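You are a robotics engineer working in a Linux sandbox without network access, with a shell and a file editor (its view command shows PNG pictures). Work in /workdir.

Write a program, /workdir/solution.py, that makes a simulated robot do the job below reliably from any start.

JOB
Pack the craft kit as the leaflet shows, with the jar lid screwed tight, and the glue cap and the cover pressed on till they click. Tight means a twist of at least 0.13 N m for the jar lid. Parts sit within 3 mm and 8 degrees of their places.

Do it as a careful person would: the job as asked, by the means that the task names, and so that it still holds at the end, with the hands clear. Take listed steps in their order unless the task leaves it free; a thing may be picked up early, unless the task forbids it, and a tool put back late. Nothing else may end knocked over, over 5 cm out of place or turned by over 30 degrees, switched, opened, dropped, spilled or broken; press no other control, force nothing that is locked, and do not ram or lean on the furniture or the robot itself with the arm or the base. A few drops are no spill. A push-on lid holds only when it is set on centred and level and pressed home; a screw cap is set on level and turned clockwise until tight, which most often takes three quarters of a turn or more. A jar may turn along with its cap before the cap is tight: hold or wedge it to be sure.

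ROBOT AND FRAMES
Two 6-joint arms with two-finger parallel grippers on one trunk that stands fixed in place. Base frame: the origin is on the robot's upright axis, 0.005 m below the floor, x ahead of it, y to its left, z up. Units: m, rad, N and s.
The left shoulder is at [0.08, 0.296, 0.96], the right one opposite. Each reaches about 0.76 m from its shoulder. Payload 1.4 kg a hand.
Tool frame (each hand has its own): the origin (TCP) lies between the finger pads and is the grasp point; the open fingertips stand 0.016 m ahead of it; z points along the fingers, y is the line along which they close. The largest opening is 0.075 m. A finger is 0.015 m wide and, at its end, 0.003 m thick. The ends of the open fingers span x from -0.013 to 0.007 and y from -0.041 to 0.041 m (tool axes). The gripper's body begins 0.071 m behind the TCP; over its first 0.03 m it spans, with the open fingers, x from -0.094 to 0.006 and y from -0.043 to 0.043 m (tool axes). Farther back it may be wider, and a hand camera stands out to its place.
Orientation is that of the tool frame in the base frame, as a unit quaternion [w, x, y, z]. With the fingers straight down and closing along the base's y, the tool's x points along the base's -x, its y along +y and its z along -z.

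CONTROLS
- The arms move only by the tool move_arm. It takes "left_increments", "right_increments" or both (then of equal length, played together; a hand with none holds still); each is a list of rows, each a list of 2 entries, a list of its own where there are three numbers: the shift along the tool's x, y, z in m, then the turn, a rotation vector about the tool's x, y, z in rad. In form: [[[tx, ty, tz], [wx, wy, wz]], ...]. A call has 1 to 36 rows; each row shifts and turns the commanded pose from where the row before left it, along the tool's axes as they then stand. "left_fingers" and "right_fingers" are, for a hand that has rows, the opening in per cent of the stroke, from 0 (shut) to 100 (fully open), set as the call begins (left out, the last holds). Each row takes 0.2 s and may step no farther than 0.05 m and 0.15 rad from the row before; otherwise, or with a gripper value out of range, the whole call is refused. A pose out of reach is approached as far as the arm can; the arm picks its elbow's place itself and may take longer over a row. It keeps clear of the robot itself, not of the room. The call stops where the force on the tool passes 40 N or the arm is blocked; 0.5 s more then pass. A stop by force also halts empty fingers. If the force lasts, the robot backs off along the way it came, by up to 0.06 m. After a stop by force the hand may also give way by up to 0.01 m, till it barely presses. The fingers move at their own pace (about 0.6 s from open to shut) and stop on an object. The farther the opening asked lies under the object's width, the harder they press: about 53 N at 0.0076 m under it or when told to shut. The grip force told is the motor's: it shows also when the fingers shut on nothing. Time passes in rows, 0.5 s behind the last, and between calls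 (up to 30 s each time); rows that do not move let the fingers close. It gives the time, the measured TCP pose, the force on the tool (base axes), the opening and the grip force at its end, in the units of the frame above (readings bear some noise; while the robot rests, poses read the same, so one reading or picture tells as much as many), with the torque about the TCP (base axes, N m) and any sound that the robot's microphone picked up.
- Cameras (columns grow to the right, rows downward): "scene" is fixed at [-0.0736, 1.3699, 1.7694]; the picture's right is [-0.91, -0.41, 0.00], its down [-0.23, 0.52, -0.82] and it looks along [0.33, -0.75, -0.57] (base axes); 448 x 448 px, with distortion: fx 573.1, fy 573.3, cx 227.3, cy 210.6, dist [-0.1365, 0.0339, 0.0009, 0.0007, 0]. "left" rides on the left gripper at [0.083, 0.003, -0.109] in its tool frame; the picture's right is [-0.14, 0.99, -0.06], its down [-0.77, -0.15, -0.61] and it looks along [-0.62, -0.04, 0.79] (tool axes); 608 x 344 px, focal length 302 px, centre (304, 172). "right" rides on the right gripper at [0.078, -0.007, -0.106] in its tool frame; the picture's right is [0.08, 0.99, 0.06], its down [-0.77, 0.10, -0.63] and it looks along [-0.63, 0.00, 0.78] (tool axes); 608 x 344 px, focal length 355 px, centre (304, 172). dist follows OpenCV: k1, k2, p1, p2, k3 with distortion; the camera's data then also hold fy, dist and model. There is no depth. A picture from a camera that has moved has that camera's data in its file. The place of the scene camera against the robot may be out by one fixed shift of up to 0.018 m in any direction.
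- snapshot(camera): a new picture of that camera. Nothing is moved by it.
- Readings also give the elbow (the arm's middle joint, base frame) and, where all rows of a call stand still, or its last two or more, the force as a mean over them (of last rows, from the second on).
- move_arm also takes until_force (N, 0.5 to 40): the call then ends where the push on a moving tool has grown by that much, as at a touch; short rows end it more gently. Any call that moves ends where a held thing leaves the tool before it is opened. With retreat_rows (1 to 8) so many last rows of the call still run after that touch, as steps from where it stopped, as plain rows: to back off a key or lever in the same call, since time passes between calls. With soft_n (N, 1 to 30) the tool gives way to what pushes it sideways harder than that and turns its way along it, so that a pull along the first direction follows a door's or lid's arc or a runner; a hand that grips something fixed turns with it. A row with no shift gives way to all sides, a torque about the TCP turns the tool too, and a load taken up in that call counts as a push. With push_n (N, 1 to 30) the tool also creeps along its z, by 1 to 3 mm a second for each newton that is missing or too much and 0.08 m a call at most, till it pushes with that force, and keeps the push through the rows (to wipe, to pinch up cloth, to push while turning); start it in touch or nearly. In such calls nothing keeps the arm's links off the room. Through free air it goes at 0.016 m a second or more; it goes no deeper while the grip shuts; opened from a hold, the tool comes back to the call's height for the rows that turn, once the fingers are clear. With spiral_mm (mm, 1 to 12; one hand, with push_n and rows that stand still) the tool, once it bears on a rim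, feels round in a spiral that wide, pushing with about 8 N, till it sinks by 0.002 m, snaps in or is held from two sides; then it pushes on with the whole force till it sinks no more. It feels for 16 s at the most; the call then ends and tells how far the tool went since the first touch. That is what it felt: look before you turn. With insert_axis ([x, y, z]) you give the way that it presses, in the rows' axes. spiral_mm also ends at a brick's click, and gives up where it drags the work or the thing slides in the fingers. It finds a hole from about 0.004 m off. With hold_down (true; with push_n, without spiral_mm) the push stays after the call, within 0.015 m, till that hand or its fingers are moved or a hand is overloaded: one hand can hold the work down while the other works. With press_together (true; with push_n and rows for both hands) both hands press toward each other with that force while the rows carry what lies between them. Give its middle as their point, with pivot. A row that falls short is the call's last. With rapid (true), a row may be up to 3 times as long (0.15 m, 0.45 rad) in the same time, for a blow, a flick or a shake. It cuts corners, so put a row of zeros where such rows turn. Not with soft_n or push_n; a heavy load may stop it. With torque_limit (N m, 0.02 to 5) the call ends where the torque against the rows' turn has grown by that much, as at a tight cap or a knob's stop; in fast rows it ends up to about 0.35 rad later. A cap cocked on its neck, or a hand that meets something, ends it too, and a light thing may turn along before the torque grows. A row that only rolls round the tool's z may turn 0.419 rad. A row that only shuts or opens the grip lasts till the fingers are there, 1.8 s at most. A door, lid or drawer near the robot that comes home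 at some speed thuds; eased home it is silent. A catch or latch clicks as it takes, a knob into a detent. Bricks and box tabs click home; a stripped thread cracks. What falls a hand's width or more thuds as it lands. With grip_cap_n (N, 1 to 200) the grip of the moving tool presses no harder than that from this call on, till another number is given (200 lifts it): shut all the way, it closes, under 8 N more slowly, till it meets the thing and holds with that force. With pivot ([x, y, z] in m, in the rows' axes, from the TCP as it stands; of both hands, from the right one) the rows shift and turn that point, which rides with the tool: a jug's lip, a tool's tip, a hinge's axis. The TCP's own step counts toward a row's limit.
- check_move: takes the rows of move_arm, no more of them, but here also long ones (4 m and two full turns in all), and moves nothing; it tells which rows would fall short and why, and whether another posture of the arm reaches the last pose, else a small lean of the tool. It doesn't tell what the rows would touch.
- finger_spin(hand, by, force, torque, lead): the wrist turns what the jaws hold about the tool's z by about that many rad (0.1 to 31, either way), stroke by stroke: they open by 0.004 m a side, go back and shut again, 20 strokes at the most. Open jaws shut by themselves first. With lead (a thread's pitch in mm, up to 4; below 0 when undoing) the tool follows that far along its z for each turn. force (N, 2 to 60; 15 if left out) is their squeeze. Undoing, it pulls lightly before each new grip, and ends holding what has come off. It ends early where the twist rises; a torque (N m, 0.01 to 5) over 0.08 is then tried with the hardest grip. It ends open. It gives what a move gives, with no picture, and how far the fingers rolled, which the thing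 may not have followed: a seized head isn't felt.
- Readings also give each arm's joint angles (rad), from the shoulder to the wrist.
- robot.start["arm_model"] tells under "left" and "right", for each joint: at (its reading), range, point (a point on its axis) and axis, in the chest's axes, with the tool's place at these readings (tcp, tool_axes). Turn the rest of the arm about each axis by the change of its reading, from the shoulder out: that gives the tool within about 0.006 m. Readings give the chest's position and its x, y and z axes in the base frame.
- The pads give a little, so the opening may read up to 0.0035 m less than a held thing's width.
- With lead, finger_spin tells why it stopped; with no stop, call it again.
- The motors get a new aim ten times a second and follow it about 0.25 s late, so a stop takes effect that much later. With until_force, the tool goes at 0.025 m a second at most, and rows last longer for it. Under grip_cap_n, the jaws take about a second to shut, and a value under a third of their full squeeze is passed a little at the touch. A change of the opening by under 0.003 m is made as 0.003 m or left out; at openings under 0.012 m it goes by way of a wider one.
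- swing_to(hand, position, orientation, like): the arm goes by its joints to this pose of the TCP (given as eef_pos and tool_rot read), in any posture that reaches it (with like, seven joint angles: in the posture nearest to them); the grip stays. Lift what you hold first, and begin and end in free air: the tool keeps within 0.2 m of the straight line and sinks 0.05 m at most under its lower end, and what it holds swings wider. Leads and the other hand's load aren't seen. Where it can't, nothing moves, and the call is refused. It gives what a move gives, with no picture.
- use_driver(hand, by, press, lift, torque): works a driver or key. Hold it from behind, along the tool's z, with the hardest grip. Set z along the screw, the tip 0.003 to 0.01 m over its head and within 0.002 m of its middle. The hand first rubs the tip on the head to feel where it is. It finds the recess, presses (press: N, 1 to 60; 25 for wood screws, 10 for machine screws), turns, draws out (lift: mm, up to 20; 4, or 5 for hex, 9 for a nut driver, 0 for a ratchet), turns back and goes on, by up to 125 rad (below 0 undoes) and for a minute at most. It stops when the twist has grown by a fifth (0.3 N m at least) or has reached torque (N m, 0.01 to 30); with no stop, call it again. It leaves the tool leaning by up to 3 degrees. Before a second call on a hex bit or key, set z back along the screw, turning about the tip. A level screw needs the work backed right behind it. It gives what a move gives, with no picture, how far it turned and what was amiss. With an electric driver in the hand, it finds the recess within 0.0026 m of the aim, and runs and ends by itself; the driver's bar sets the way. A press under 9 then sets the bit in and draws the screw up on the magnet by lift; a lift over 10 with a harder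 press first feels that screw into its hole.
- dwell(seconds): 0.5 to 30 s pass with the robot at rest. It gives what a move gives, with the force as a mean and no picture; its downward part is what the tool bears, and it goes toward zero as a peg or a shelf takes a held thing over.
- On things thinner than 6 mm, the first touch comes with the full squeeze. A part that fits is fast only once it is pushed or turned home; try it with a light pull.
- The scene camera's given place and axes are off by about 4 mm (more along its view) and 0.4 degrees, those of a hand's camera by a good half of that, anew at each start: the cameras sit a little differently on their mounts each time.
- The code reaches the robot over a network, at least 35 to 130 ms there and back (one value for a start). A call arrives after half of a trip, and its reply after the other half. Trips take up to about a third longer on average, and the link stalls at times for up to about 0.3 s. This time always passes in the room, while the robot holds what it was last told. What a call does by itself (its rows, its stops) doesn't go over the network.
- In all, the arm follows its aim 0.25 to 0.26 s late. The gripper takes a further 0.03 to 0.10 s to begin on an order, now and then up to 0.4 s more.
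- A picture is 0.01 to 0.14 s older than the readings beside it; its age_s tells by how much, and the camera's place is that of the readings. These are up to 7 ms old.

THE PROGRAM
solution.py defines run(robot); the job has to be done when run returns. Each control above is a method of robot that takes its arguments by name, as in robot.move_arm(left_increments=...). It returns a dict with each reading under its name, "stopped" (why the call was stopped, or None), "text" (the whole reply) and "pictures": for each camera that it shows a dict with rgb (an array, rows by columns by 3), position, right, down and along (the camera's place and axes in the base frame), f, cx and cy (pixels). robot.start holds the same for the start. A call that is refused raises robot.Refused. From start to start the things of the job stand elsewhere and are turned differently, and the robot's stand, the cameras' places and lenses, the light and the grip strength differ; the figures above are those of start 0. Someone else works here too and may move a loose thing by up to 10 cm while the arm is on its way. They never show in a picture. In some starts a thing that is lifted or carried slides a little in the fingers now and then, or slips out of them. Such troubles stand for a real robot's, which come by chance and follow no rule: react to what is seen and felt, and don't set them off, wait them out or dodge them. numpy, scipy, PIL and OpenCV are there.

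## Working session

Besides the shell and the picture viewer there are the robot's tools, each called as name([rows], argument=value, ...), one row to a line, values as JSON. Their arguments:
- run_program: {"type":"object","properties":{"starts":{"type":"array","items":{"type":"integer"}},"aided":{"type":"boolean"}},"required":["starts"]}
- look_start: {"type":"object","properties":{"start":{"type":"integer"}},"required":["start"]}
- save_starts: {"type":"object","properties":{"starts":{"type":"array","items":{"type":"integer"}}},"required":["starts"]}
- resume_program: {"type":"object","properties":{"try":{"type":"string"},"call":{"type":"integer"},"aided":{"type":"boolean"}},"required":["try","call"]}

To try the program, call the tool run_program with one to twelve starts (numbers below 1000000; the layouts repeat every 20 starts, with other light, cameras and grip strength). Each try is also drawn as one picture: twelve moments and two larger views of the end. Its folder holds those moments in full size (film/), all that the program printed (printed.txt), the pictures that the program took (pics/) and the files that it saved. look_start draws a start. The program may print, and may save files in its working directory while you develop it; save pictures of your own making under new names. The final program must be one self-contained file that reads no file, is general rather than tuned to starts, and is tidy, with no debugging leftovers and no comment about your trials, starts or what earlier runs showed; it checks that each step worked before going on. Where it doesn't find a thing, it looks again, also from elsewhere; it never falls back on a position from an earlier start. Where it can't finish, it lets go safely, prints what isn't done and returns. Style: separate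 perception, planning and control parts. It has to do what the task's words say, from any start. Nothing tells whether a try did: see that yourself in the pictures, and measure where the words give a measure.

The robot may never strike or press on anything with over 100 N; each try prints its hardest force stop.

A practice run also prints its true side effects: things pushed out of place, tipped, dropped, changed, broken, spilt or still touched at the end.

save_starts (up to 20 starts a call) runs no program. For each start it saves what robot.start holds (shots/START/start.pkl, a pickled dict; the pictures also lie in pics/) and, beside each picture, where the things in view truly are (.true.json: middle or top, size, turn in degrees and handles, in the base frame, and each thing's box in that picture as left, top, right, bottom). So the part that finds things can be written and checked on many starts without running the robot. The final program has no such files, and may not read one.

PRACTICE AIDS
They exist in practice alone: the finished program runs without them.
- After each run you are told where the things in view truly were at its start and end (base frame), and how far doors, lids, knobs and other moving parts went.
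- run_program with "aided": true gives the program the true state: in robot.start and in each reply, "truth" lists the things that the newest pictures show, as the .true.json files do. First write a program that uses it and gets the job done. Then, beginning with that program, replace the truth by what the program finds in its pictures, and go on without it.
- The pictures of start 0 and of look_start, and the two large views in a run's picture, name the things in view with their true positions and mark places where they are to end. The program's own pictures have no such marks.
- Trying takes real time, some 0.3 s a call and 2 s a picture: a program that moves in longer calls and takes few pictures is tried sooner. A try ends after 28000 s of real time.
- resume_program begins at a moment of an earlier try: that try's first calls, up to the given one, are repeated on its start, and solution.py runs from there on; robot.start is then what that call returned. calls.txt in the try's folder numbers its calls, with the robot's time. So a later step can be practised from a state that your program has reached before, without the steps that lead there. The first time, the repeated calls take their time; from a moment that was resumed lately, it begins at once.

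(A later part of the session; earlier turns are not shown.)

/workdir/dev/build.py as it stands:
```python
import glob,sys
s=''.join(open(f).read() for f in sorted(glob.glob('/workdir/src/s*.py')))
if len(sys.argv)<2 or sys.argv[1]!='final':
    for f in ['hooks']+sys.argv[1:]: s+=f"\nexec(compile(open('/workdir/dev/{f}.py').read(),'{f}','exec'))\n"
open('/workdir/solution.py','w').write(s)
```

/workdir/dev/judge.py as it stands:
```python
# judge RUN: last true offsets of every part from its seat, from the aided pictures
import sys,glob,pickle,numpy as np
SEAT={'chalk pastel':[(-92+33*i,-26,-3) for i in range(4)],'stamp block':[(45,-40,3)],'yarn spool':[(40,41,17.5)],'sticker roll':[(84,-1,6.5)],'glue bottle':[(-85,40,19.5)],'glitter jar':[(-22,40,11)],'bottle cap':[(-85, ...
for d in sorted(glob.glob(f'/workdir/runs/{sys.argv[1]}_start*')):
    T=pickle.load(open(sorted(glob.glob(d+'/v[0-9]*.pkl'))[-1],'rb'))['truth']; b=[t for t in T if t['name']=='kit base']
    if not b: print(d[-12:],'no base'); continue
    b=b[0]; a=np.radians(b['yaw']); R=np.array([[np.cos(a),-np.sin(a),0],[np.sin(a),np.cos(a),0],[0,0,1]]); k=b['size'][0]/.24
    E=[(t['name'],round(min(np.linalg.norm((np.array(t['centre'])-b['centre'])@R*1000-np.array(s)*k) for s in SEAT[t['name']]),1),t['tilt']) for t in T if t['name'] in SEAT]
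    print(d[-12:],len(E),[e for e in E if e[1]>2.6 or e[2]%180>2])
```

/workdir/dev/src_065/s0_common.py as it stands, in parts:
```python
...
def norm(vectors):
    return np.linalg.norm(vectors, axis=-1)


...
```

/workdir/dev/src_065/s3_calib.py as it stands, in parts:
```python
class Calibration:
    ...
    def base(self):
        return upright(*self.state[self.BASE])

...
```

```bash
mkdir -p /workdir/dev && cd /workdir/dev && cat > endcheck.py <<'EOF'
# rows: start, base(x y z yaw), 4 chalks (x y z yaw), bottle, jar, spool, roll (x y z), stamp (x y z yaw), cap, lid (x y z), cover (x y z yaw)
import sys,numpy as np
SEAT=[(-92,-26,-3),(-59,-26,-3),(-26,-26,-3),(7,-26,-3),(-85,40,19.5),(-22,40,11),(40,41,17.5),(84,-1,6.5),(45,-40,3),(-85,40,45),(-22,40,30),(0,0,35.5)]
PER=[180]*4+[0]*4+[90,0,0,180]
for line in sys.stdin:
    v=list(map(float,line.split()))
    if not v: continue
    s,b,v=int(v[0]),np.array(v[1:5]),v[5:]
    a=np.radians(b[3]); R=np.array([[np.cos(a),-np.sin(a),0],[np.sin(a),np.cos(a),0],[0,0,1]])
    P,Y=[],[]
    for per in PER:
        P.append((np.array(v[:3])-b[:3])@R)
        if per: Y.append(abs((v[3]-b[3]+per/2)%per-per/2))
        v=v[3+bool(per):]
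    P,S=np.array(P),np.array(SEAT,float); k=(P*S).sum()/(S*S).sum()
    print(s,'size %.3f'%k,'worst offset %.1f mm'%np.linalg.norm(P-k*S,axis=1).max(),'worst turn',max(Y))
EOF
python endcheck.py <<'EOF'
287 420 52 753 91 448 -36 751 91 447 -4 751 -89 446 28 751 -89 445 60 751 91 384 -31 772 381 30 764 380 90 771 419 134 760 458 96 756 -179 384 -31 797 381 30 783 420 52 788 91
288 450 -31 757 155 544 -44 754 155 514 -31 754 155 484 -17 754 -25 454 -5 754 155 510 -101 777 453 -75 768 397 -50 775 374 5 764 426 24 760 -115 510 -101 802 453 -75 787 450 -31 793 156
289 388 56 755 -91 364 146 752 -91 363 113 752 89 363 81 752 -91 363 49 752 89 428 139 774 428 77 766 427 16 772 387 -26 761 349 13 758 89 428 139 799 428 77 785 388 56 790 -90
290 462 -274 762 -105 459 -182 760 75 451 -213 760 -105 444 -244 760 75 436 -274 760 -105 520 -205 781 504 -264 773 490 -322 779 441 -352 769 414 -306 765 -15 520 -205 806 504 -264 792 462 -274 797 -105
291 412 -111 758 -108 417 -16 755 -108 407 -48 755 72 396 -79 755 -108 386 -110 755 -108 477 -43 777 456 -102 769 438 -161 775 385 -189 764 361 -142 761 72 477 -43 803 456 -102 788 412 -111 793 -108
292 380 -89 768 -106 380 0 765 -106 372 -30 765 74 363 -59 765 74 355 -88 765 74 438 -23 786 421 -79 778 406 -135 784 357 -163 774 332 -120 770 164 438 -23 810 421 -79 796 380 -89 801 74
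293 418 -180 767 -77 375 -103 764 -77 382 -133 764 103 389 -162 764 -77 396 -192 764 -76 435 -95 785 449 -152 777 463 -208 783 435 -255 773 392 -229 770 13 435 -95 809 449 -152 795 418 -180 800 104
294 410 32 764 -71 355 108 761 109 366 78 761 -71 377 47 761 -71 389 17 761 -71 419 123 783 439 66 774 460 8 781 437 -45 770 388 -22 767 -161 419 123 808 439 66 793 410 32 798 110
295 403 27 763 -75 355 106 760 105 363 75 760 -75 372 45 760 -75 381 14 760 -75 419 116 782 435 58 774 451 -1 780 423 -51 770 377 -24 766 -165 419 116 807 435 58 793 403 27 798 -75
296 392 7 769 21 317 -49 766 21 348 -38 766 21 378 -26 766 21 408 -14 766 -159 300 14 788 358 37 780 415 60 786 470 37 776 448 -13 772 -69 300 14 813 358 37 799 392 7 804 -159
EOF
cat hooks.py
```

```text
287 size 0.969 worst offset 1.7 mm worst turn 0.0
288 size 0.989 worst offset 2.2 mm worst turn 1.0
289 size 0.977 worst offset 1.5 mm worst turn 1.0
290 size 0.962 worst offset 2.0 mm worst turn 0.0
291 size 0.991 worst offset 1.6 mm worst turn 0.0
292 size 0.931 worst offset 1.4 mm worst turn 0.0
293 size 0.922 worst offset 1.4 mm worst turn 1.0
294 size 0.975 worst offset 1.9 mm worst turn 1.0
295 size 0.966 worst offset 1.1 mm worst turn 0.0
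296 size 0.985 worst offset 1.4 mm worst turn 0.0
# dev only: logs to log.txt, keeps views (views.pkl) and planner states (state_CALL.pkl)
import pickle,time,traceback
np.set_printoptions(suppress=True,precision=1,linewidth=220)
_H=dict(n=0,pic=0,f=None,depth=0)
def LOG(*a):
    if _H['f'] is None: _H['f']=open('log.txt','w',buffering=1)
    print(*a,file=_H['f'])
def TW(a,b): return twist_between(a,b)*([1000]*3+[57.3]*3)
class _R:
    def __init__(s,r): s.r=r; s.start=r.start; s.Refused=r.Refused
    def __getattr__(s,name):
        def f(**kw):
            _H['n']+=1; r=getattr(s.r,name)(**kw)
            if name=='snapshot':
                _H['pic']+=1; _H['last']=r; LOG(f"  #{_H['n']} pic {_H['pic']}"); return r
            h=kw.get('hand') or ('left' if 'left_increments' in kw else 'right')
            ex=' | '.join(l for l in r['text'].split('\n') if not l.startswith(('time','left_','right_','chest','left joints allow','right joints allow','head')))
            o={k:v for k,v in kw.items() if not k.endswith(('increments','axis','fingers'))}
            LOG(f"  {'!' if ex else ''}#{_H['n']} {name[:4]} {h[0]} n{len(kw.get(h+'_increments',[]))} t{r.get('time')}",np.array(r[h+'_eef_pos'])*1000,'F',np.array(r[h+'_wrist_force']),'Mz',r[h+'_moment'][2],'o',r[h+'_opening'],o or '',ex)
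            return r
        return f
def _wrap(cls,name,after=None,before=None):
    g=getattr(cls,name)
    def f(s,*a,**k):
        if before: before(s,*a,**k)
        r=g(s,*a,**k)
        if after: after(s,r,*a,**k)
        return r
    setattr(cls,name,f)
def _look(s,v,h):
    v.id=_H['pic']; pic=dict(_H['last']['pictures'][h]); pic['rgb']=cv2.imencode('.png',pic['rgb'])[1]
    pickle.dump(dict(pic=pic,st={k:x for k,x in s.readings.items() if k not in('pictures','truth','text')},cam=h,truth=_H['last'].get('truth'),state=_state(_H['P'])),open(f'v{v.id:03d}.pkl','wb'))
_wrap(Arms,'look',_look)
def _f0(s,h,path,*a,**k): _H['f0']=(h,s.joints(h),path[-1].copy(),s.slack[h].copy(),_H['n'])
def _f1(s,r,h,*a,**k): pickle.dump((*_H['f0'],s.slack[h].copy(),s.joints(h),s.push,s.load(h),k.get('rest',1)),open('follow.pkl','ab'))
_wrap(Arms,'follow',_f1,_f0)
ALL=[s for p in PARTS+[BASE] for s in p.stances]
_SH={id(p.shape):p.name for p in ALL[::-1]}
def _fit(s,r,*a,**k):
    sh=s.shape.members[0][0] if isinstance(s.shape,Group) else s.shape
    if _H['depth'] or not s.count or id(sh) not in _SH: return
    LOG(f"    fit {s.view.id} {_SH[id(sh)]} q{s.quality:.2f} c{getattr(s,'colours',1):.2f} sh{s.share:.2f} n{s.count}",TW(s.guess,s.pose))
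    pickle.dump((s.view.id,_SH[id(sh)],inverse(s.view.camera)@s.pose,s.size),open('fits.pkl','ab'))
_wrap(Sighting,'__init__',_fit); _wrap(Fit,'__init__',lambda s,r,*a,**k:type(s) is Fit and _fit(s,r))
def _in(s,*a,**k): _H['depth']+=1
def _out(s,r,*a,**k):
    _H['depth']-=1
    if len(a)>1: LOG(' FIND',{p.name:(s.loose[p][:2,3]*1000).round().tolist() if p in s.loose else None for p in a[1]})
_wrap(Scene,'find_parts',_out,_in); _wrap(Scene,'find_base',_out,_in)
def _state(P):
    sc=P.scene; C=sc.calibration
    return dict(state=C.state.copy(),cov=C.covariance.copy(),mounts=C.mounts,tt=dict(C.table_colours),loose={p.name:x for p,x in sc.loose.items()},seated={p.name:x for p,x in sc.seated.items()},held=sc.held and sc.held.name,in_hand=sc.in_hand,fast=[p.name for p in sc.fast],foot=P.space.footprints,working=P.working)
def _ex(s,m):
    pickle.dump(_state(s),open(f"state_{_H['n']}.pkl",'wb'))
    LOG(f"MOVE @{_H['n']} {m.part.name} {m.kind} {m.hand} lean{np.arccos(min(1,-m.grasp[2,2]))*57:.0f} w{m.hold and m.hold.width} cost{m.cost:.1f}",m.start[:2,3]*1000,m.goal[:2,3]*1000,f'cpu{time.process_time():.0f}')
_wrap(Packer,'execute',before=_ex)
_TN={STAMP:'stamp block',SPOOL:'yarn spool',ROLL:'sticker roll',BOTTLE:'glue bottle',JAR:'glitter jar',CAP:'bottle cap',LID:'jar lid',COVER:'kit cover',BASE:'kit base'}
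def TRUE(part):
    T=_H['last'].get('truth') or []; b=[t for t in T if t['name']=='kit base']; ts=[t for t in T if t['name']==_TN.get(part,'chalk pastel')]
    if not b or not ts: return ''
    b=b[0]; R=rot(UP*np.radians(b['yaw'])); k=b['size'][0]/0.24
    d,t=min(((((np.array(t['centre'])-b['centre'])@R*1000-part.seat*k)[:2],t) for t in ts),key=lambda x:norm(x[0]))
    return f"TRUE {d} z{(np.array(t['foot_top_z'])-b['foot_top_z'][0])*1000-part.seat[2]*k} tilt{t['tilt']} yaw{t['yaw']-b['yaw']}"
_wrap(Packer,'gauge',lambda s,r,m,**a:LOG(' gauge'+'S'*len(a),TW(r[2],r[1]),TRUE(m.part)))
_wrap(Packer,'execute',lambda s,r,m:m.kind in('seat','screw','press') and LOG(' DONE',m.part.name,TRUE(m.part),*([round(s.screwed,1),LID in s.scene.fast]*(m.kind=='screw'))))
_wrap(Scene,'observe_seated',lambda s,r,v,p,b:LOG(' seated' if r else ' DOUBT',p.name,r,TRUE(p)))
_wrap(Scene,'fingertips_over',lambda s,r,*a:LOG(f' gauge tips {r*1000:.1f}'))
_wrap(Fit,'departure',lambda s,r:LOG(f'    dep {r:.2f}'))
_si=Setback.__init__
def _sb(s,*a): LOG('SETBACK' if 'torque grew' not in a[0] else ' torque',*a); _si(s,*a)
Setback.__init__=_sb
def restore(P,st):
    N={p.name:p for p in ALL}; C=P.calibration; sc=P.scene
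    C.state,C.covariance,C.mounts=st['state'].copy(),st['cov'].copy(),st['mounts']; sc.loose={N[n]:x for n,x in st['loose'].items()}; sc.seated={N[n]:(st['seated'][n] if isinstance(st['seated'],dict) else N[n].seat) for n in st['seated']}; sc.base_found=True
    C.table_colours={h:(t if t[0]>5 else (np.exp(t[2])-8)*np.exp([t[0],0,t[1]])/np.exp([t[0],0,t[1]]).mean()) for h,t in (st.get('tt') or dict.fromkeys(HANDS,np.array([0.07,-0.18,5.0]))).items()}
    sc.fast={N[n] for n in st.get('fast',['glue cap'])}; sc.held=N.get(st['held']); sc.in_hand=st['in_hand']; P.space.footprints=st['foot']; P.space.learn(); P.working=st['working']
def MAIN(P): P.pack()
def run(robot):
    _H.update(n=0,pic=0,f=None,depth=0); P=_H['P']=Packer(_R(robot))
    try: MAIN(P)
    except Exception: LOG('CRASH',traceback.format_exc()); print(traceback.format_exc()[-400:])
    LOG('END',[p.name for p in P.scene.undone()],f'cpu{time.process_time():.0f}')
```

```bash
cd /workdir && python dev/build.py && tail -3 solution.py && df -h . | tail -1
```

```text
    print("Not done: " + ", ".join(part.name for part in undone) if undone else "The kit is packed.")

exec(compile(open('/workdir/dev/hooks.py').read(),'hooks','exec'))
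/dev/vda        252G   22G   61G  26% /
```

run_program(starts=[297,298,299,300,301,302,303,304,305,306,307,308], aided=true)

```text
start 297: the program ran to its end; ended at 725 s after 445 calls; force stops 0; side effects: none; picture: runs/066_start297/film.png
truly, at the start (base frame, m): kit base middle [0.405, -0.135, 0.763], turned -83.0 degrees; chalk pastel middle [0.211, -0.072, 0.75], turned 46.0 degrees; chalk pastel middle [0.429, 0.109, 0.75], turned 60.0 degrees; chalk pastel middle [0.486, 0.098, 0.75], turned 154.0 degrees; chalk pastel middle [0.537, -0.041, 0.75], turned -38.0 degrees; glue bottle middle [0.231, 0.193, 0.772], turned 124.0 degrees; glitter jar middle [0.318, 0.166, 0.764], turned 92.0 degrees; yarn spool middle [0.207, -0.23, 0.763], turned -139.0 degrees; sticker roll middle [0.379, 0.026, 0.753], turned 156.0 degrees; stamp block middle [0.538, -0.135, 0.756], turned -2.0 degrees; bottle cap middle [0.252, 0.08, 0.753], turned -135.0 degrees; jar lid middle [0.293, -0.189, 0.749], turned 83.0 degrees; kit cover middle [0.39, -0.448, 0.792], turned -41.0 degrees; leaflet middle [0.726, -0.103, 0.882], turned -92.0 degrees
truly, at the end (base frame, m): kit base middle [0.416, -0.136, 0.763], turned -81.0 degrees; chalk pastel middle [0.379, -0.053, 0.76], turned -81.0 degrees; chalk pastel middle [0.383, -0.084, 0.76], turned 99.0 degrees; chalk pastel middle [0.388, -0.116, 0.76], turned 99.0 degrees; chalk pastel middle [0.393, -0.147, 0.76], turned -81.0 degrees; glue bottle middle [0.442, -0.05, 0.782], turned 2.0 degrees; glitter jar middle [0.451, -0.11, 0.774], turned -16.0 degrees; yarn spool middle [0.461, -0.168, 0.78], turned -85.0 degrees; sticker roll middle [0.427, -0.216, 0.769], turned 115.0 degrees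; stamp block middle [0.385, -0.186, 0.766], turned 9.0 degrees; bottle cap middle [0.442, -0.05, 0.806], turned -119.0 degrees; jar lid middle [0.451, -0.11, 0.792], turned -56.0 degrees; kit cover middle [0.416, -0.136, 0.797], turned 99.0 degrees
the sticker roll has moved

start 298: the program ran to its end; ended at 1083 s after 678 calls; force stops 0; side effects: none; picture: runs/066_start298/film.png
truly, at the start (base frame, m): kit base middle [0.495, 0.14, 0.764], turned -37.0 degrees; chalk pastel middle [0.691, 0.133, 0.752], turned 119.0 degrees; chalk pastel middle [0.515, -0.231, 0.752], turned -118.0 degrees; chalk pastel middle [0.71, 0.017, 0.752], turned 36.0 degrees; chalk pastel middle [0.546, -0.111, 0.752], turned -164.0 degrees; glue bottle middle [0.352, 0.333, 0.774], turned -147.0 degrees; glitter jar middle [0.401, 0.057, 0.765], turned -148.0 degrees; yarn spool middle [0.456, -0.136, 0.765], turned -21.0 degrees; sticker roll middle [0.276, 0.159, 0.754], turned -147.0 degrees; stamp block middle [0.387, -0.032, 0.758], turned -8.0 degrees; bottle cap middle [0.274, 0.329, 0.754], turned -119.0 degrees; jar lid middle [0.18, 0.225, 0.75], turned -131.0 degrees; kit cover middle [0.747, -0.151, 0.794], turned -171.0 degrees; leaflet middle [0.734, 0.307, 0.872], turned -48.0 degrees
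truly, at the end (base frame, m): kit base middle [0.393, 0.024, 0.764], turned -51.0 degrees; chalk pastel middle [0.318, 0.078, 0.761], turned 129.0 degrees; chalk pastel middle [0.338, 0.053, 0.761], turned -51.0 degrees; chalk pastel middle [0.358, 0.028, 0.761], turned 129.0 degrees; chalk pastel middle [0.378, 0.003, 0.761], turned -51.0 degrees; glue bottle middle [0.372, 0.113, 0.783], turned -138.0 degrees; glitter jar middle [0.411, 0.065, 0.775], turned 91.0 degrees; yarn spool middle [0.449, 0.018, 0.782], turned -10.0 degrees; sticker roll middle [0.444, -0.04, 0.771], turned -136.0 degrees; stamp block middle [0.391, -0.035, 0.767], turned -51.0 degrees; bottle cap middle [0.372, 0.113, 0.808], turned -115.0 degrees; jar lid middle [0.411, 0.065, 0.794], turned 18.0 degrees; kit cover middle [0.393, 0.024, 0.799], turned -51.0 degrees; venus ball middle [0.039, 0.511, 0.77], turned -44.0 degrees
the grey chalk didn't come along

start 299: the program ran to its end; ended at 708 s after 465 calls; force stops 0; side effects: none; picture: runs/066_start299/film.png
truly, at the start (base frame, m): kit base middle [0.441, 0.102, 0.765], turned -70.0 degrees; chalk pastel middle [0.368, 0.263, 0.752], turned 29.0 degrees; chalk pastel middle [0.416, 0.511, 0.752], turned -107.0 degrees; chalk pastel middle [0.303, -0.129, 0.752], turned -38.0 degrees; chalk pastel middle [0.469, 0.26, 0.752], turned 100.0 degrees; glue bottle middle [0.314, 0.391, 0.774], turned -76.0 degrees; glitter jar middle [0.307, 0.25, 0.766], turned 115.0 degrees; yarn spool middle [0.582, 0.01, 0.765], turned 80.0 degrees; sticker roll middle [0.3, 0.12, 0.754], turned 131.0 degrees; stamp block middle [0.328, -0.333, 0.758], turned -83.0 degrees; bottle cap middle [0.242, 0.428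, 0.754], turned -82.0 degrees; jar lid middle [0.441, 0.362, 0.75], turned 143.0 degrees; kit cover middle [0.52, -0.209, 0.794], turned 79.0 degrees; venus ball middle [0.345, 0.707, 0.77], turned -88.0 degrees; jupiter ball middle [0.511, 0.69, 0.779], turned -73.0 degrees; saturn ball middle [0.459, 0.753, 0.774], turned -51.0 degrees
truly, at the end (base frame, m): kit base middle [0.384, 0.04, 0.765], turned -71.0 degrees; chalk pastel middle [0.332, 0.115, 0.762], turned 109.0 degrees; chalk pastel middle [0.342, 0.085, 0.762], turned -71.0 degrees; chalk pastel middle [0.353, 0.055, 0.762], turned -71.0 degrees; chalk pastel middle [0.363, 0.025, 0.762], turned 109.0 degrees; glue bottle middle [0.393, 0.129, 0.783], turned -112.0 degrees; glitter jar middle [0.413, 0.073, 0.775], turned 129.0 degrees; yarn spool middle [0.433, 0.016, 0.781], turned 59.0 degrees; sticker roll middle [0.409, -0.036, 0.771], turned 1.0 degrees; stamp block middle [0.362, -0.013, 0.767], turned 19.0 degrees; bottle cap middle [0.393, 0.129, 0.808], turned -76.0 degrees; jar lid middle [0.413, 0.073, 0.794], turned -180.0 degrees; kit cover middle [0.384, 0.04, 0.799], turned 109.0 degrees

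start 300: the program ran to its end; ended at 1089 s after 680 calls; force stops 0; side effects: none; picture: runs/066_start300/film.png
truly, at the start (base frame, m): kit base middle [0.588, 0.074, 0.764], turned -92.0 degrees; chalk pastel middle [0.464, 0.04, 0.752], turned -100.0 degrees; chalk pastel middle [0.415, -0.121, 0.752], turned 105.0 degrees; chalk pastel middle [0.414, 0.426, 0.752], turned 3.0 degrees; chalk pastel middle [0.472, 0.243, 0.752], turned -157.0 degrees; glue bottle middle [0.67, 0.228, 0.773], turned 165.0 degrees; glitter jar middle [0.417, 0.175, 0.765], turned -108.0 degrees; yarn spool middle [0.345, 0.202, 0.765], turned -150.0 degrees; sticker roll middle [0.47, -0.014, 0.754], turned 114.0 degrees; stamp block middle [0.578, 0.331, 0.758], turned -127.0 degrees; bottle cap middle [0.363, -0.214, 0.754], turned -15.0 degrees; jar lid middle [0.78, -0.135, 0.75], turned 38.0 degrees; kit cover middle [0.546, -0.215, 0.793], turned -65.0 degrees
truly, at the end (base frame, m): kit base middle [0.397, 0.048, 0.764], turned -84.0 degrees; chalk pastel middle [0.364, 0.132, 0.762], turned -84.0 degrees; chalk pastel middle [0.367, 0.101, 0.762], turned -84.0 degrees; chalk pastel middle [0.37, 0.07, 0.762], turned -84.0 degrees; chalk pastel middle [0.373, 0.039, 0.762], turned -84.0 degrees; glue bottle middle [0.427, 0.132, 0.783], turned 118.0 degrees; glitter jar middle [0.432, 0.073, 0.775], turned -140.0 degrees; yarn spool middle [0.439, 0.014, 0.781], turned -167.0 degrees; sticker roll middle [0.404, -0.032, 0.771], turned 77.0 degrees; stamp block middle [0.363, 0.001, 0.767], turned 96.0 degrees; bottle cap middle [0.427, 0.132, 0.807], turned 22.0 degrees; jar lid middle [0.432, 0.073, 0.793], turned 0.0 degrees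; kit cover middle [0.397, 0.048, 0.798], turned -84.0 degrees
the glitter jar isn't where it was

start 301: the program ran to its end; ended at 959 s after 621 calls; force stops 1, the hardest at 41 N; side effects: none; picture: runs/066_start301/film.png
truly, at the start (base frame, m): kit base middle [0.67, 0.087, 0.75], turned 104.0 degrees; chalk pastel middle [0.457, 0.024, 0.737], turned -156.0 degrees; chalk pastel middle [0.414, -0.068, 0.737], turned -64.0 degrees; chalk pastel middle [0.431, 0.273, 0.737], turned 19.0 degrees; chalk pastel middle [0.641, 0.495, 0.737], turned 26.0 degrees; glue bottle middle [0.595, 0.357, 0.759], turned -99.0 degrees; glitter jar middle [0.58, 0.266, 0.751], turned 36.0 degrees; yarn spool middle [0.401, 0.384, 0.75], turned -160.0 degrees; sticker roll middle [0.504, 0.316, 0.74], turned 36.0 degrees; stamp block middle [0.457, 0.208, 0.743], turned 38.0 degrees; bottle cap middle [0.442, 0.106, 0.74], turned -85.0 degrees; jar lid middle [0.383, -0.127, 0.736], turned -29.0 degrees; kit cover middle [0.582, -0.214, 0.778], turned 106.0 degrees
truly, at the end (base frame, m): kit base middle [0.433, 0.047, 0.75], turned 93.0 degrees; chalk pastel middle [0.462, -0.038, 0.747], turned 93.0 degrees; chalk pastel middle [0.46, -0.007, 0.747], turned -87.0 degrees; chalk pastel middle [0.459, 0.024, 0.747], turned 93.0 degrees; chalk pastel middle [0.456, 0.054, 0.747], turned -87.0 degrees; glue bottle middle [0.4, -0.035, 0.768], turned -145.0 degrees; glitter jar middle [0.396, 0.024, 0.76], turned 108.0 degrees; yarn spool middle [0.393, 0.083, 0.766], turned 142.0 degrees; sticker roll middle [0.428, 0.126, 0.756], turned 22.0 degrees; stamp block middle [0.467, 0.091, 0.753], turned 3.0 degrees; bottle cap middle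 [0.4, -0.035, 0.792], turned -99.0 degrees; jar lid middle [0.396, 0.024, 0.778], turned 94.0 degrees; kit cover middle [0.433, 0.047, 0.783], turned 93.0 degrees
the hand doesn't get to its place
stopped in row 5 (left hand): the force on the tool passed its limit at 41 N (the readings are from after the stop); the commanded pose is now the measured one

start 302: the program ran to its end; ended at 919 s after 608 calls; force stops 0; side effects: none; picture: runs/066_start302/film.png
truly, at the start (base frame, m): kit base middle [0.583, -0.236, 0.753], turned -96.0 degrees; chalk pastel middle [0.593, 0.182, 0.741], turned 132.0 degrees; chalk pastel middle [0.376, -0.089, 0.741], turned 176.0 degrees; chalk pastel middle [0.589, 0.271, 0.741], turned -14.0 degrees; chalk pastel middle [0.503, -0.015, 0.741], turned -39.0 degrees; glue bottle middle [0.431, -0.175, 0.762], turned -92.0 degrees; glitter jar middle [0.491, 0.155, 0.754], turned 180.0 degrees; yarn spool middle [0.392, -0.269, 0.754], turned 132.0 degrees; sticker roll middle [0.714, -0.361, 0.743], turned -72.0 degrees; stamp block middle [0.472, 0.047, 0.746], turned 129.0 degrees; bottle cap middle [0.68, -0.081, 0.743], turned 85.0 degrees; jar lid middle [0.415, -0.388, 0.739], turned 176.0 degrees; kit cover middle [0.477, -0.506, 0.782], turned -12.0 degrees; venus ball middle [0.533, 0.451, 0.759], turned -104.0 degrees; saturn ball middle [0.594, 0.457, 0.763], turned -97.0 degrees; mercury ball middle [0.624, 0.544, 0.757], turned -144.0 degrees
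truly, at the end (base frame, m): kit base middle [0.442, -0.276, 0.753], turned -94.0 degrees; chalk pastel middle [0.424, -0.188, 0.75], turned 86.0 degrees; chalk pastel middle [0.422, -0.219, 0.75], turned 86.0 degrees; chalk pastel middle [0.42, -0.25, 0.75], turned -94.0 degrees; chalk pastel middle [0.418, -0.281, 0.75], turned -94.0 degrees; glue bottle middle [0.486, -0.199, 0.772], turned -98.0 degrees; glitter jar middle [0.482, -0.259, 0.764], turned 80.0 degrees; yarn spool middle [0.478, -0.317, 0.77], turned 120.0 degrees; sticker roll middle [0.436, -0.355, 0.759], turned -158.0 degrees; stamp block middle [0.402, -0.316, 0.756], turned 86.0 degrees; bottle cap middle [0.486, -0.199, 0.796], turned 73.0 degrees; jar lid middle [0.482, -0.259, 0.782], turned -44.0 degrees; kit cover middle [0.442, -0.276, 0.787], turned 86.0 degrees; venus ball middle [0.533, 0.451, 0.759], turned -104.0 degrees
the jar lid has moved
the orange chalk isn't where it was

start 303: the program ran to its end; ended at 817 s after 503 calls; force stops 0; side effects: none; picture: runs/066_start303/film.png
truly, at the start (base frame, m): kit base middle [0.554, -0.046, 0.751], turned -105.0 degrees; chalk pastel middle [0.544, 0.186, 0.738], turned -51.0 degrees; chalk pastel middle [0.772, 0.232, 0.738], turned 174.0 degrees; chalk pastel middle [0.36, 0.039, 0.738], turned 139.0 degrees; chalk pastel middle [0.415, -0.063, 0.738], turned 1.0 degrees; glue bottle middle [0.466, 0.218, 0.76], turned 70.0 degrees; glitter jar middle [0.389, 0.314, 0.752], turned -26.0 degrees; yarn spool middle [0.455, 0.042, 0.751], turned -99.0 degrees; sticker roll middle [0.384, 0.173, 0.741], turned -115.0 degrees; stamp block middle [0.602, 0.125, 0.744], turned -82.0 degrees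; bottle cap middle [0.413, -0.215, 0.741], turned 177.0 degrees; jar lid middle [0.572, 0.293, 0.736], turned 102.0 degrees; kit cover middle [0.548, -0.411, 0.779], turned -13.0 degrees; venus ball middle [0.492, 0.563, 0.757], turned -109.0 degrees; neptune ball middle [0.468, 0.659, 0.759], turned -66.0 degrees; saturn ball middle [0.553, 0.554, 0.761], turned -93.0 degrees
truly, at the end (base frame, m): kit base middle [0.373, 0.02, 0.751], turned -93.0 degrees; chalk pastel middle [0.354, 0.108, 0.748], turned -93.0 degrees; chalk pastel middle [0.353, 0.076, 0.748], turned -93.0 degrees; chalk pastel middle [0.351, 0.045, 0.748], turned -93.0 degrees; chalk pastel middle [0.349, 0.014, 0.748], turned -93.0 degrees; glue bottle middle [0.416, 0.097, 0.769], turned 43.0 degrees; glitter jar middle [0.413, 0.038, 0.761], turned -57.0 degrees; yarn spool middle [0.409, -0.02, 0.767], turned -116.0 degrees; sticker roll middle [0.368, -0.059, 0.757], turned 175.0 degrees; stamp block middle [0.333, -0.021, 0.753], turned 177.0 degrees; bottle cap middle [0.416, 0.097, 0.793], turned -153.0 degrees; jar lid middle [0.413, 0.038, 0.779], turned 29.0 degrees; kit cover middle [0.373, 0.02, 0.784], turned 87.0 degrees

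start 304: the program ran to its end; ended at 884 s after 586 calls; force stops 0; side effects: none; picture: runs/066_start304/film.png
truly, at the start (base frame, m): kit base middle [0.612, 0.111, 0.765], turned 10.0 degrees; chalk pastel middle [0.658, 0.359, 0.753], turned -168.0 degrees; chalk pastel middle [0.521, 0.261, 0.753], turned 99.0 degrees; chalk pastel middle [0.431, 0.079, 0.753], turned -91.0 degrees; chalk pastel middle [0.395, 0.152, 0.753], turned 123.0 degrees; glue bottle middle [0.597, 0.229, 0.774], turned -161.0 degrees; glitter jar middle [0.436, 0.26, 0.766], turned -138.0 degrees; yarn spool middle [0.56, -0.446, 0.766], turned -168.0 degrees; sticker roll middle [0.414, -0.141, 0.755], turned 144.0 degrees; stamp block middle [0.465, 0.362, 0.759], turned -171.0 degrees; bottle cap middle [0.446, 0.181, 0.755], turned -48.0 degrees; jar lid middle [0.512, -0.159, 0.751], turned 85.0 degrees; kit cover middle [0.631, -0.258, 0.794], turned -62.0 degrees; venus ball middle [0.456, 0.593, 0.771], turned -99.0 degrees; saturn ball middle [0.537, 0.561, 0.775], turned -88.0 degrees
truly, at the end (base frame, m): kit base middle [0.433, 0.025, 0.765], turned 0.0 degrees; chalk pastel middle [0.347, -0.001, 0.763], turned -180.0 degrees; chalk pastel middle [0.378, 0.0, 0.763], turned 0.0 degrees; chalk pastel middle [0.409, 0.0, 0.763], turned -180.0 degrees; chalk pastel middle [0.44, 0.001, 0.763], turned 0.0 degrees; glue bottle middle [0.352, 0.062, 0.784], turned 176.0 degrees; glitter jar middle [0.412, 0.062, 0.776], turned 101.0 degrees; yarn spool middle [0.471, 0.063, 0.782], turned -165.0 degrees; sticker roll middle [0.512, 0.025, 0.772], turned 174.0 degrees; stamp block middle [0.476, -0.012, 0.768], turned -180.0 degrees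; bottle cap middle [0.352, 0.062, 0.808], turned -72.0 degrees; jar lid middle [0.412, 0.062, 0.794], turned 161.0 degrees; kit cover middle [0.433, 0.025, 0.799], turned 0.0 degrees
the stamp has moved
the spool has moved
lost sight of the spool or its seat
the spool has moved

start 305: the program ran to its end; ended at 760 s after 501 calls; force stops 0; side effects: none; picture: runs/066_start305/film.png
truly, at the start (base frame, m): kit base middle [0.503, -0.013, 0.752], turned -167.0 degrees; chalk pastel middle [0.327, 0.002, 0.74], turned 116.0 degrees; chalk pastel middle [0.429, -0.195, 0.74], turned -124.0 degrees; chalk pastel middle [0.343, 0.072, 0.74], turned -122.0 degrees; chalk pastel middle [0.299, 0.201, 0.74], turned 121.0 degrees; glue bottle middle [0.387, 0.363, 0.761], turned 113.0 degrees; glitter jar middle [0.646, -0.13, 0.753], turned 131.0 degrees; yarn spool middle [0.627, 0.141, 0.752], turned 134.0 degrees; sticker roll middle [0.533, 0.372, 0.742], turned -45.0 degrees; stamp block middle [0.422, 0.1, 0.745], turned 132.0 degrees; bottle cap middle [0.531, -0.225, 0.742], turned -46.0 degrees; jar lid middle [0.497, -0.134, 0.738], turned -4.0 degrees; kit cover middle [0.602, -0.323, 0.781], turned -137.0 degrees
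truly, at the end (base frame, m): kit base middle [0.405, -0.039, 0.752], turned -166.0 degrees; chalk pastel middle [0.483, 0.006, 0.749], turned 14.0 degrees; chalk pastel middle [0.453, -0.002, 0.749], turned 14.0 degrees; chalk pastel middle [0.422, -0.01, 0.749], turned -166.0 degrees; chalk pastel middle [0.392, -0.018, 0.749], turned 14.0 degrees; glue bottle middle [0.492, -0.057, 0.771], turned 63.0 degrees; glitter jar middle [0.434, -0.072, 0.763], turned 156.0 degrees; yarn spool middle [0.377, -0.086, 0.769], turned 62.0 degrees; sticker roll middle [0.327, -0.057, 0.758], turned -121.0 degrees; stamp block middle [0.353, -0.013, 0.755], turned 104.0 degrees; bottle cap middle [0.492, -0.057, 0.795], turned -24.0 degrees; jar lid middle [0.434, -0.072, 0.781], turned -176.0 degrees; kit cover middle [0.405, -0.039, 0.786], turned -166.0 degrees

start 306: the program ran to its end; ended at 822 s after 516 calls; force stops 0; side effects: none; picture: runs/066_start306/film.png
truly, at the start (base frame, m): kit base middle [0.497, 0.026, 0.767], turned -136.0 degrees; chalk pastel middle [0.522, 0.197, 0.755], turned 6.0 degrees; chalk pastel middle [0.388, 0.413, 0.755], turned -123.0 degrees; chalk pastel middle [0.361, 0.239, 0.755], turned 172.0 degrees; chalk pastel middle [0.288, -0.067, 0.755], turned -83.0 degrees; glue bottle middle [0.362, -0.269, 0.776], turned 129.0 degrees; glitter jar middle [0.347, 0.14, 0.768], turned -109.0 degrees; yarn spool middle [0.608, 0.163, 0.768], turned 56.0 degrees; sticker roll middle [0.406, -0.213, 0.757], turned -19.0 degrees; stamp block middle [0.591, 0.311, 0.761], turned -55.0 degrees; bottle cap middle [0.46, 0.188, 0.757], turned -178.0 degrees; jar lid middle [0.266, 0.385, 0.753], turned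 83.0 degrees; kit cover middle [0.564, -0.295, 0.795], turned 141.0 degrees
truly, at the end (base frame, m): kit base middle [0.371, -0.047, 0.767], turned -123.0 degrees; chalk pastel middle [0.397, 0.038, 0.764], turned 57.0 degrees; chalk pastel middle [0.38, 0.012, 0.764], turned -123.0 degrees; chalk pastel middle [0.364, -0.014, 0.764], turned -123.0 degrees; chalk pastel middle [0.348, -0.04, 0.764], turned -123.0 degrees; glue bottle middle [0.445, -0.001, 0.785], turned 169.0 degrees; glitter jar middle [0.414, -0.05, 0.777], turned -180.0 degrees; yarn spool middle [0.383, -0.099, 0.783], turned 8.0 degrees; sticker roll middle [0.329, -0.113, 0.773], turned 60.0 degrees; stamp block middle [0.318, -0.062, 0.77], turned 147.0 degrees; bottle cap middle [0.445, -0.001, 0.809], turned 159.0 degrees; jar lid middle [0.414, -0.05, 0.795], turned 21.0 degrees; kit cover middle [0.371, -0.047, 0.8], turned -123.0 degrees

start 307: the program ran to its end; ended at 856 s after 584 calls; force stops 0; side effects: none; picture: runs/066_start307/film.png
truly, at the start (base frame, m): kit base middle [0.481, 0.108, 0.753], turned 118.0 degrees; chalk pastel middle [0.421, 0.299, 0.741], turned 169.0 degrees; chalk pastel middle [0.624, 0.021, 0.741], turned -36.0 degrees; chalk pastel middle [0.233, 0.213, 0.741], turned -49.0 degrees; chalk pastel middle [0.33, 0.29, 0.741], turned 49.0 degrees; glue bottle middle [0.404, -0.096, 0.763], turned -102.0 degrees; glitter jar middle [0.303, 0.053, 0.754], turned -116.0 degrees; yarn spool middle [0.291, 0.179, 0.754], turned -110.0 degrees; sticker roll middle [0.544, 0.351, 0.743], turned -66.0 degrees; stamp block middle [0.558, 0.255, 0.747], turned -150.0 degrees; bottle cap middle [0.534, -0.111, 0.743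], turned -7.0 degrees; jar lid middle [0.654, -0.097, 0.739], turned -171.0 degrees; kit cover middle [0.767, -0.322, 0.783], turned 121.0 degrees
truly, at the end (base frame, m): kit base middle [0.376, 0.05, 0.753], turned 117.0 degrees; chalk pastel middle [0.44, -0.018, 0.75], turned 117.0 degrees; chalk pastel middle [0.425, 0.011, 0.751], turned -63.0 degrees; chalk pastel middle [0.41, 0.039, 0.751], turned -63.0 degrees; chalk pastel middle [0.395, 0.067, 0.751], turned 118.0 degrees; glue bottle middle [0.38, -0.041, 0.772], turned -128.0 degrees; glitter jar middle [0.351, 0.013, 0.764], turned 165.0 degrees; yarn spool middle [0.323, 0.067, 0.771], turned -112.0 degrees; sticker roll middle [0.339, 0.122, 0.76], turned -128.0 degrees; stamp block middle [0.391, 0.106, 0.756], turned 117.0 degrees; bottle cap middle [0.38, -0.041, 0.797], turned 8.0 degrees; jar lid middle [0.351, 0.013, 0.783], turned -10.0 degrees; kit cover middle [0.376, 0.05, 0.788], turned 118.0 degrees; neptune ball middle [0.049, 0.506, 0.761], turned -46.0 degrees
the cover has moved
the cover has moved

start 308: the program ran to its end; ended at 835 s after 569 calls; force stops 0; side effects: none; picture: runs/066_start308/film.png
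truly, at the start (base frame, m): kit base middle [0.503, -0.023, 0.757], turned 168.0 degrees; chalk pastel middle [0.306, 0.157, 0.744], turned -162.0 degrees; chalk pastel middle [0.567, 0.191, 0.744], turned -142.0 degrees; chalk pastel middle [0.407, -0.262, 0.744], turned -117.0 degrees; chalk pastel middle [0.468, 0.386, 0.744], turned -4.0 degrees; glue bottle middle [0.479, 0.139, 0.767], turned -164.0 degrees; glitter jar middle [0.319, -0.105, 0.758], turned -11.0 degrees; yarn spool middle [0.572, 0.082, 0.758], turned 97.0 degrees; sticker roll middle [0.668, 0.281, 0.747], turned 55.0 degrees; stamp block middle [0.309, 0.048, 0.75], turned -71.0 degrees; bottle cap middle [0.4, -0.306, 0.747], turned -30.0 degrees; jar lid middle [0.632, 0.2, 0.742], turned -96.0 degrees; kit cover middle [0.596, -0.358, 0.788], turned 131.0 degrees; venus ball middle [0.395, 0.639, 0.762], turned -116.0 degrees; saturn ball middle [0.459, 0.648, 0.766], turned -122.0 degrees; neptune ball middle [0.372, 0.715, 0.765], turned -61.0 degrees
truly, at the end (base frame, m): kit base middle [0.426, -0.005, 0.757], turned 158.0 degrees; chalk pastel middle [0.52, -0.015, 0.754], turned 158.0 degrees; chalk pastel middle [0.489, -0.003, 0.754], turned -22.0 degrees; chalk pastel middle [0.459, 0.009, 0.754], turned -22.0 degrees; chalk pastel middle [0.429, 0.021, 0.754], turned 158.0 degrees; glue bottle middle [0.489, -0.073, 0.777], turned 174.0 degrees; glitter jar middle [0.431, -0.051, 0.768], turned -10.0 degrees; yarn spool middle [0.374, -0.027, 0.775], turned 77.0 degrees; sticker roll middle [0.349, 0.028, 0.764], turned 6.0 degrees; stamp block middle [0.399, 0.048, 0.76], turned -22.0 degrees; bottle cap middle [0.489, -0.073, 0.802], turned -4.0 degrees; jar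 lid middle [0.431, -0.051, 0.787], turned 123.0 degrees; kit cover middle [0.426, -0.005, 0.793], turned 159.0 degrees
the sticker roll sits askew
the glitter jar has moved
```

```bash
cd /workdir && W=190 dev/summ 066; python dev/judge.py 066; for s in 064_start282 066_start301; do echo $s; grep -nE "screw|torque_limit" runs/$s/log.txt | cut -c1-210; done
```

```text
== 066_start297 moves 18 gauges 48 sunk 13
121:SETBACK the sticker roll has moved 0
130: DOUBT sticker roll False TRUE [-331.3  -33.8] z[-16.4   3.6] tilt0 yaw241.0
1162:END [] cpu77
== 066_start298 moves 26 gauges 65 sunk 15
397: DOUBT grey chalk False TRUE [-31.7   1. ] z[ 0.2 15.2] tilt0 yaw0.0
401:SETBACK the grey chalk didn't come along 0
418: DOUBT grey chalk False TRUE [-31.7   1. ] z[ 0.2 15.2] tilt0 yaw0.0
1657:END [] cpu109
== 066_start299 moves 18 gauges 50 sunk 13
1137:END [] cpu76
== 066_start300 moves 32 gauges 49 sunk 13
150:SETBACK the glitter jar isn't where it was
1553:END [] cpu122
== 066_start301 moves 25 gauges 51 sunk 13
423:SETBACK the hand doesn't get to its place
431: DOUBT pink chalk False TRUE [-31.4   0.3] z[ 0.5 14.5] tilt0 yaw0.0
1309:  !#536 move l n20 t822.2 [390.1  13.7 790.3] F [ 2.5 -2.  17.8] Mz -0.06 o 0.0338 {'torque_limit': 0.17} stops so far: 1, the hardest at 41 N | stopped in row 5 (left hand): the force 
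1310:SETBACK stopped in row 5 (left hand): the force on the tool passed its limit at 41 N (the readings are from after the stop); the commanded pose is now the measured one
1321: DOUBT jar lid False TRUE [-0.2  0.3] z[ 0.4 11.4] tilt0 yaw45.0
1324: DOUBT glitter jar False TRUE [-0.2  0.3] z[ 0.5 40.5] tilt0 yaw59.0
1422: DOUBT jar lid False TRUE [-0.3 -0.7] z[ 0.4 10.4] tilt0 yaw1.0
1494:END [] cpu90
== 066_start302 moves 28 gauges 46 sunk 13
51:SETBACK the jar lid has moved
274:SETBACK the orange chalk isn't where it was
284: DOUBT orange chalk False TRUE [-91.2 -61.4] z[-9.5  4.5] tilt0 yaw272.0
1575:END [] cpu92
== 066_start303 moves 23 gauges 42 sunk 13
290: DOUBT yellow chalk False TRUE [-30.5   0.6] z[ 0.5 14.5] tilt0 yaw0.0
1259:END [] cpu87
== 066_start304 moves 24 gauges 59 sunk 15
495:SETBACK the stamp has moved
643:SETBACK the spool has moved
673:SETBACK lost sight of the spool or its seat
727:SETBACK the spool has moved
1587:END [] cpu97
== 066_start305 moves 20 gauges 53 sunk 13
1304:END [] cpu83
== 066_start306 moves 19 gauges 51 sunk 14
1332:END [] cpu79
== 066_start307 moves 25 gauges 53 sunk 13
1325:SETBACK the cover has moved
1332:SETBACK the cover has moved
1496:END [] cpu93
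== 066_start308 moves 22 gauges 57 sunk 15
765: DOUBT sticker roll False TRUE [-1.6  0.7] z[ 0.1 20.1] tilt0 yaw-137.0
766:SETBACK the sticker roll sits askew
882:SETBACK the glitter jar has moved
1399:END [] cpu88
066_start297 12 []
066_start298 12 []
066_start299 12 []
066_start300 12 []
066_start301 12 []
066_start302 12 []
066_start303 12 []
066_start304 12 []
066_start305 12 []
066_start306 12 []
066_start307 12 []
066_start308 12 []
064_start282
1577:MOVE @480 jar lid screw right lean0 w37 cost-2.0 [ 490.  -262.5] [ 490.  -262.5] cpu106
1590:  #491 move r n24 t737.4 [ 473.9 -262.   794.8] F [-2.3 -0.3  6.8] Mz 0.03 o 0.0342 {'torque_limit': 0.05} 
1601:MOVE @496 jar lid screw right lean0 w37 cost-2.0 [ 490.1 -261.9] [ 490.1 -261.9] cpu107
1614:  #507 move r n24 t767.8 [ 473.8 -262.7  794.8] F [ 3.6 -0.6 13.5] Mz 0.04 o 0.0343 {'torque_limit': 0.05} 
1624:MOVE @511 jar lid screw right lean0 w37 cost-2.0 [ 490.  -261.7] [ 490.  -261.7] cpu108
1636:  #521 move r n24 t796.5 [ 473.6 -261.8  792.1] F [3.  0.2 9.2] Mz 0.05 o 0.0342 {'torque_limit': 0.05} 
1646:MOVE @525 jar lid screw right lean0 w37 cost-2.0 [ 489.8 -261.5] [ 489.8 -261.5] cpu109
1658:  #535 move r n24 t825.6 [ 474.1 -263.4  792.9] F [ 1.8  0.5 10.2] Mz 0.09 o 0.0342 {'torque_limit': 0.05} 
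1669:MOVE @540 jar lid screw right lean0 w37 cost-2.0 [ 489.6 -261.4] [ 489.6 -261.4] cpu110
1681:  !#550 move r n24 t850.8 [ 472.8 -267.8  794. ] F [4.1 0.6 4. ] Mz 0.02 o 0.0342 {'torque_limit': 0.05} stopped in row 7 (right hand): the torque grew by the amount asked; the commanded pose is now the me
1691:  !#559 move r n20 t866.7 [ 470.2 -267.7  793.1] F [-1.8  0.3 12.8] Mz 0.03 o 0.0342 {'torque_limit': 0.17} stopped in row 6 (right hand): the torque grew by the amount asked; the commanded pose is now the
1698:  !#565 move r n9 t875.6 [ 469.6 -268.4  793.4] F [ 3.2  1.  14.8] Mz 0.01 o 0.0342 {'torque_limit': 0.14} stopped in row 3 (right hand): the torque grew by the amount asked; the commanded pose is now the 
1706:  !#572 move r n10 t886.5 [ 468.1 -268.   793.5] F [ 5.1  0.  15.3] Mz -0.02 o 0.0342 {'torque_limit': 0.22} stops so far: 1, the hardest at 42 N | stopped in row 4 (right hand): the force on the tool pass
1720:MOVE @577 jar lid screw right lean0 w37 cost-2.0 [ 484.3 -264.2] [ 484.3 -264.2] cpu111
1733:  !#588 move r n24 t911.4 [ 470.7 -267.7  796.4] F [4.4 0.7 4.8] Mz -0.03 o 0.0342 {'torque_limit': 0.05} stops so far: 1, the hardest at 42 N | stopped in row 3 (right hand): the torque grew by the amount
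1743:  !#597 move r n23 t925.1 [ 469.1 -268.2  794.9] F [ 5.1  0.9 14.2] Mz -0.01 o 0.0342 {'torque_limit': 0.17} stops so far: 1, the hardest at 42 N | stopped in row 3 (right hand): the torque grew by the amo
1751:  !#604 move r n9 t935.5 [ 468.1 -268.7  795.1] F [ 3.6  2.  15.3] Mz 0.05 o 0.0342 {'torque_limit': 0.14} stops so far: 1, the hardest at 42 N | stopped in row 3 (right hand): the torque grew by the amoun
1759:  !#611 move r n10 t947.0 [ 468.1 -269.1  795.5] F [ 4.2  0.2 14.8] Mz -0.01 o 0.0342 {'torque_limit': 0.22} stops so far: 1, the hardest at 42 N | stopped in row 4 (right hand): the torque grew by the amo
066_start301
1137:MOVE @422 jar lid screw left lean0 w37 cost-2.0 [390.1  26.2] [390.1  26.2] cpu79
1152:  #433 move l n24 t634.6 [390.2   7.4 790.2] F [ 2.5 -3.4  9.2] Mz 0.05 o 0.0338 {'torque_limit': 0.05} 
1162:MOVE @437 jar lid screw left lean0 w37 cost-2.0 [388.9  26.3] [388.9  26.3] cpu80
1177:  #448 move l n24 t665.1 [391.2   8.1 792. ] F [ 1.3 -3.7 10.9] Mz 0.07 o 0.0341 {'torque_limit': 0.05} 
1187:MOVE @452 jar lid screw left lean0 w37 cost-2.0 [388.7  27.1] [388.7  27.1] cpu81
1201:  #462 move l n24 t693.6 [390.9   8.5 792.5] F [ 2.9 -4.2 11.4] Mz 0.01 o 0.0338 {'torque_limit': 0.05} 
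1211:MOVE @466 jar lid screw left lean0 w37 cost-2.0 [388.5  27.5] [388.5  27.5] cpu82
1225:  !#476 move l n24 t719.7 [390.2   8.6 793.8] F [-4.5  3.9  0.3] Mz 0.0 o 0.0338 {'torque_limit': 0.05} stopped in row 15 (left hand): the torque grew by the amount asked; the commanded pose is now the mea
1235:  !#485 move l n12 t735.0 [389.4  10.1 790.7] F [ 1.7 -2.9 15.6] Mz -0.03 o 0.0338 {'torque_limit': 0.17} stopped in row 5 (left hand): the torque grew by the amount asked; the commanded pose is now the me
1246:MOVE @489 jar lid screw left lean0 w37 cost-2.0 [388.3  27.9] [388.3  27.9] cpu83
1260:  !#499 move l n24 t757.1 [389.1   8.9 795.4] F [0.3 0.1 3.5] Mz -0.02 o 0.0338 {'torque_limit': 0.05} stopped in row 7 (left hand): the torque grew by the amount asked; the commanded pose is now the measu
1270:  #508 move l n20 t776.9 [384.4  14.2 782.2] F [ 0.8 -5.8 35. ] Mz 0.13 o 0.0338 {'torque_limit': 0.17} 
1284:MOVE @516 jar lid screw left lean0 w37 cost-2.0 [388.4  28.4] [388.4  28.4] cpu84
1298:  !#526 move l n24 t806.1 [392.   12.4 794.1] F [ 4.  -1.7  4.4] Mz -0.04 o 0.0338 {'torque_limit': 0.05} stopped in row 6 (left hand): the torque grew by the amount asked; the commanded pose is now the me
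1309:  !#536 move l n20 t822.2 [390.1  13.7 790.3] F [ 2.5 -2.  17.8] Mz -0.06 o 0.0338 {'torque_limit': 0.17} stops so far: 1, the hardest at 41 N | stopped in row 5 (left hand): the force on the tool passed i
1335:MOVE @546 jar lid screw right lean0 w37 cost-2.0 [389.1  33.9] [389.1  33.9] cpu86
1347:  !#556 move r n24 t855.5 [396.3  28.1 793.1] F [4.  3.5 4.4] Mz -0.01 o 0.0338 {'torque_limit': 0.05} stops so far: 1, the hardest at 41 N | stopped in row 3 (right hand): the torque grew by the amount as
1357:  !#565 move r n24 t869.1 [395.5  26.6 790.6] F [ 2.5  3.9 15.5] Mz -0.06 o 0.0338 {'torque_limit': 0.17} stops so far: 1, the hardest at 41 N | stopped in row 3 (right hand): the torque grew by the amount
1364:  !#571 move r n10 t878.0 [395.2  25.9 790.7] F [ 1.7  5.8 15.3] Mz -0.03 o 0.0338 {'torque_limit': 0.14} stops so far: 1, the hardest at 41 N | stopped in row 3 (right hand): the torque grew by the amount
1371:  !#577 move r n10 t889.6 [391.2  21.7 781.8] F [ 0.   1.4 32.3] Mz 0.09 o 0.0338 {'torque_limit': 0.22} stops so far: 1, the hardest at 41 N
```

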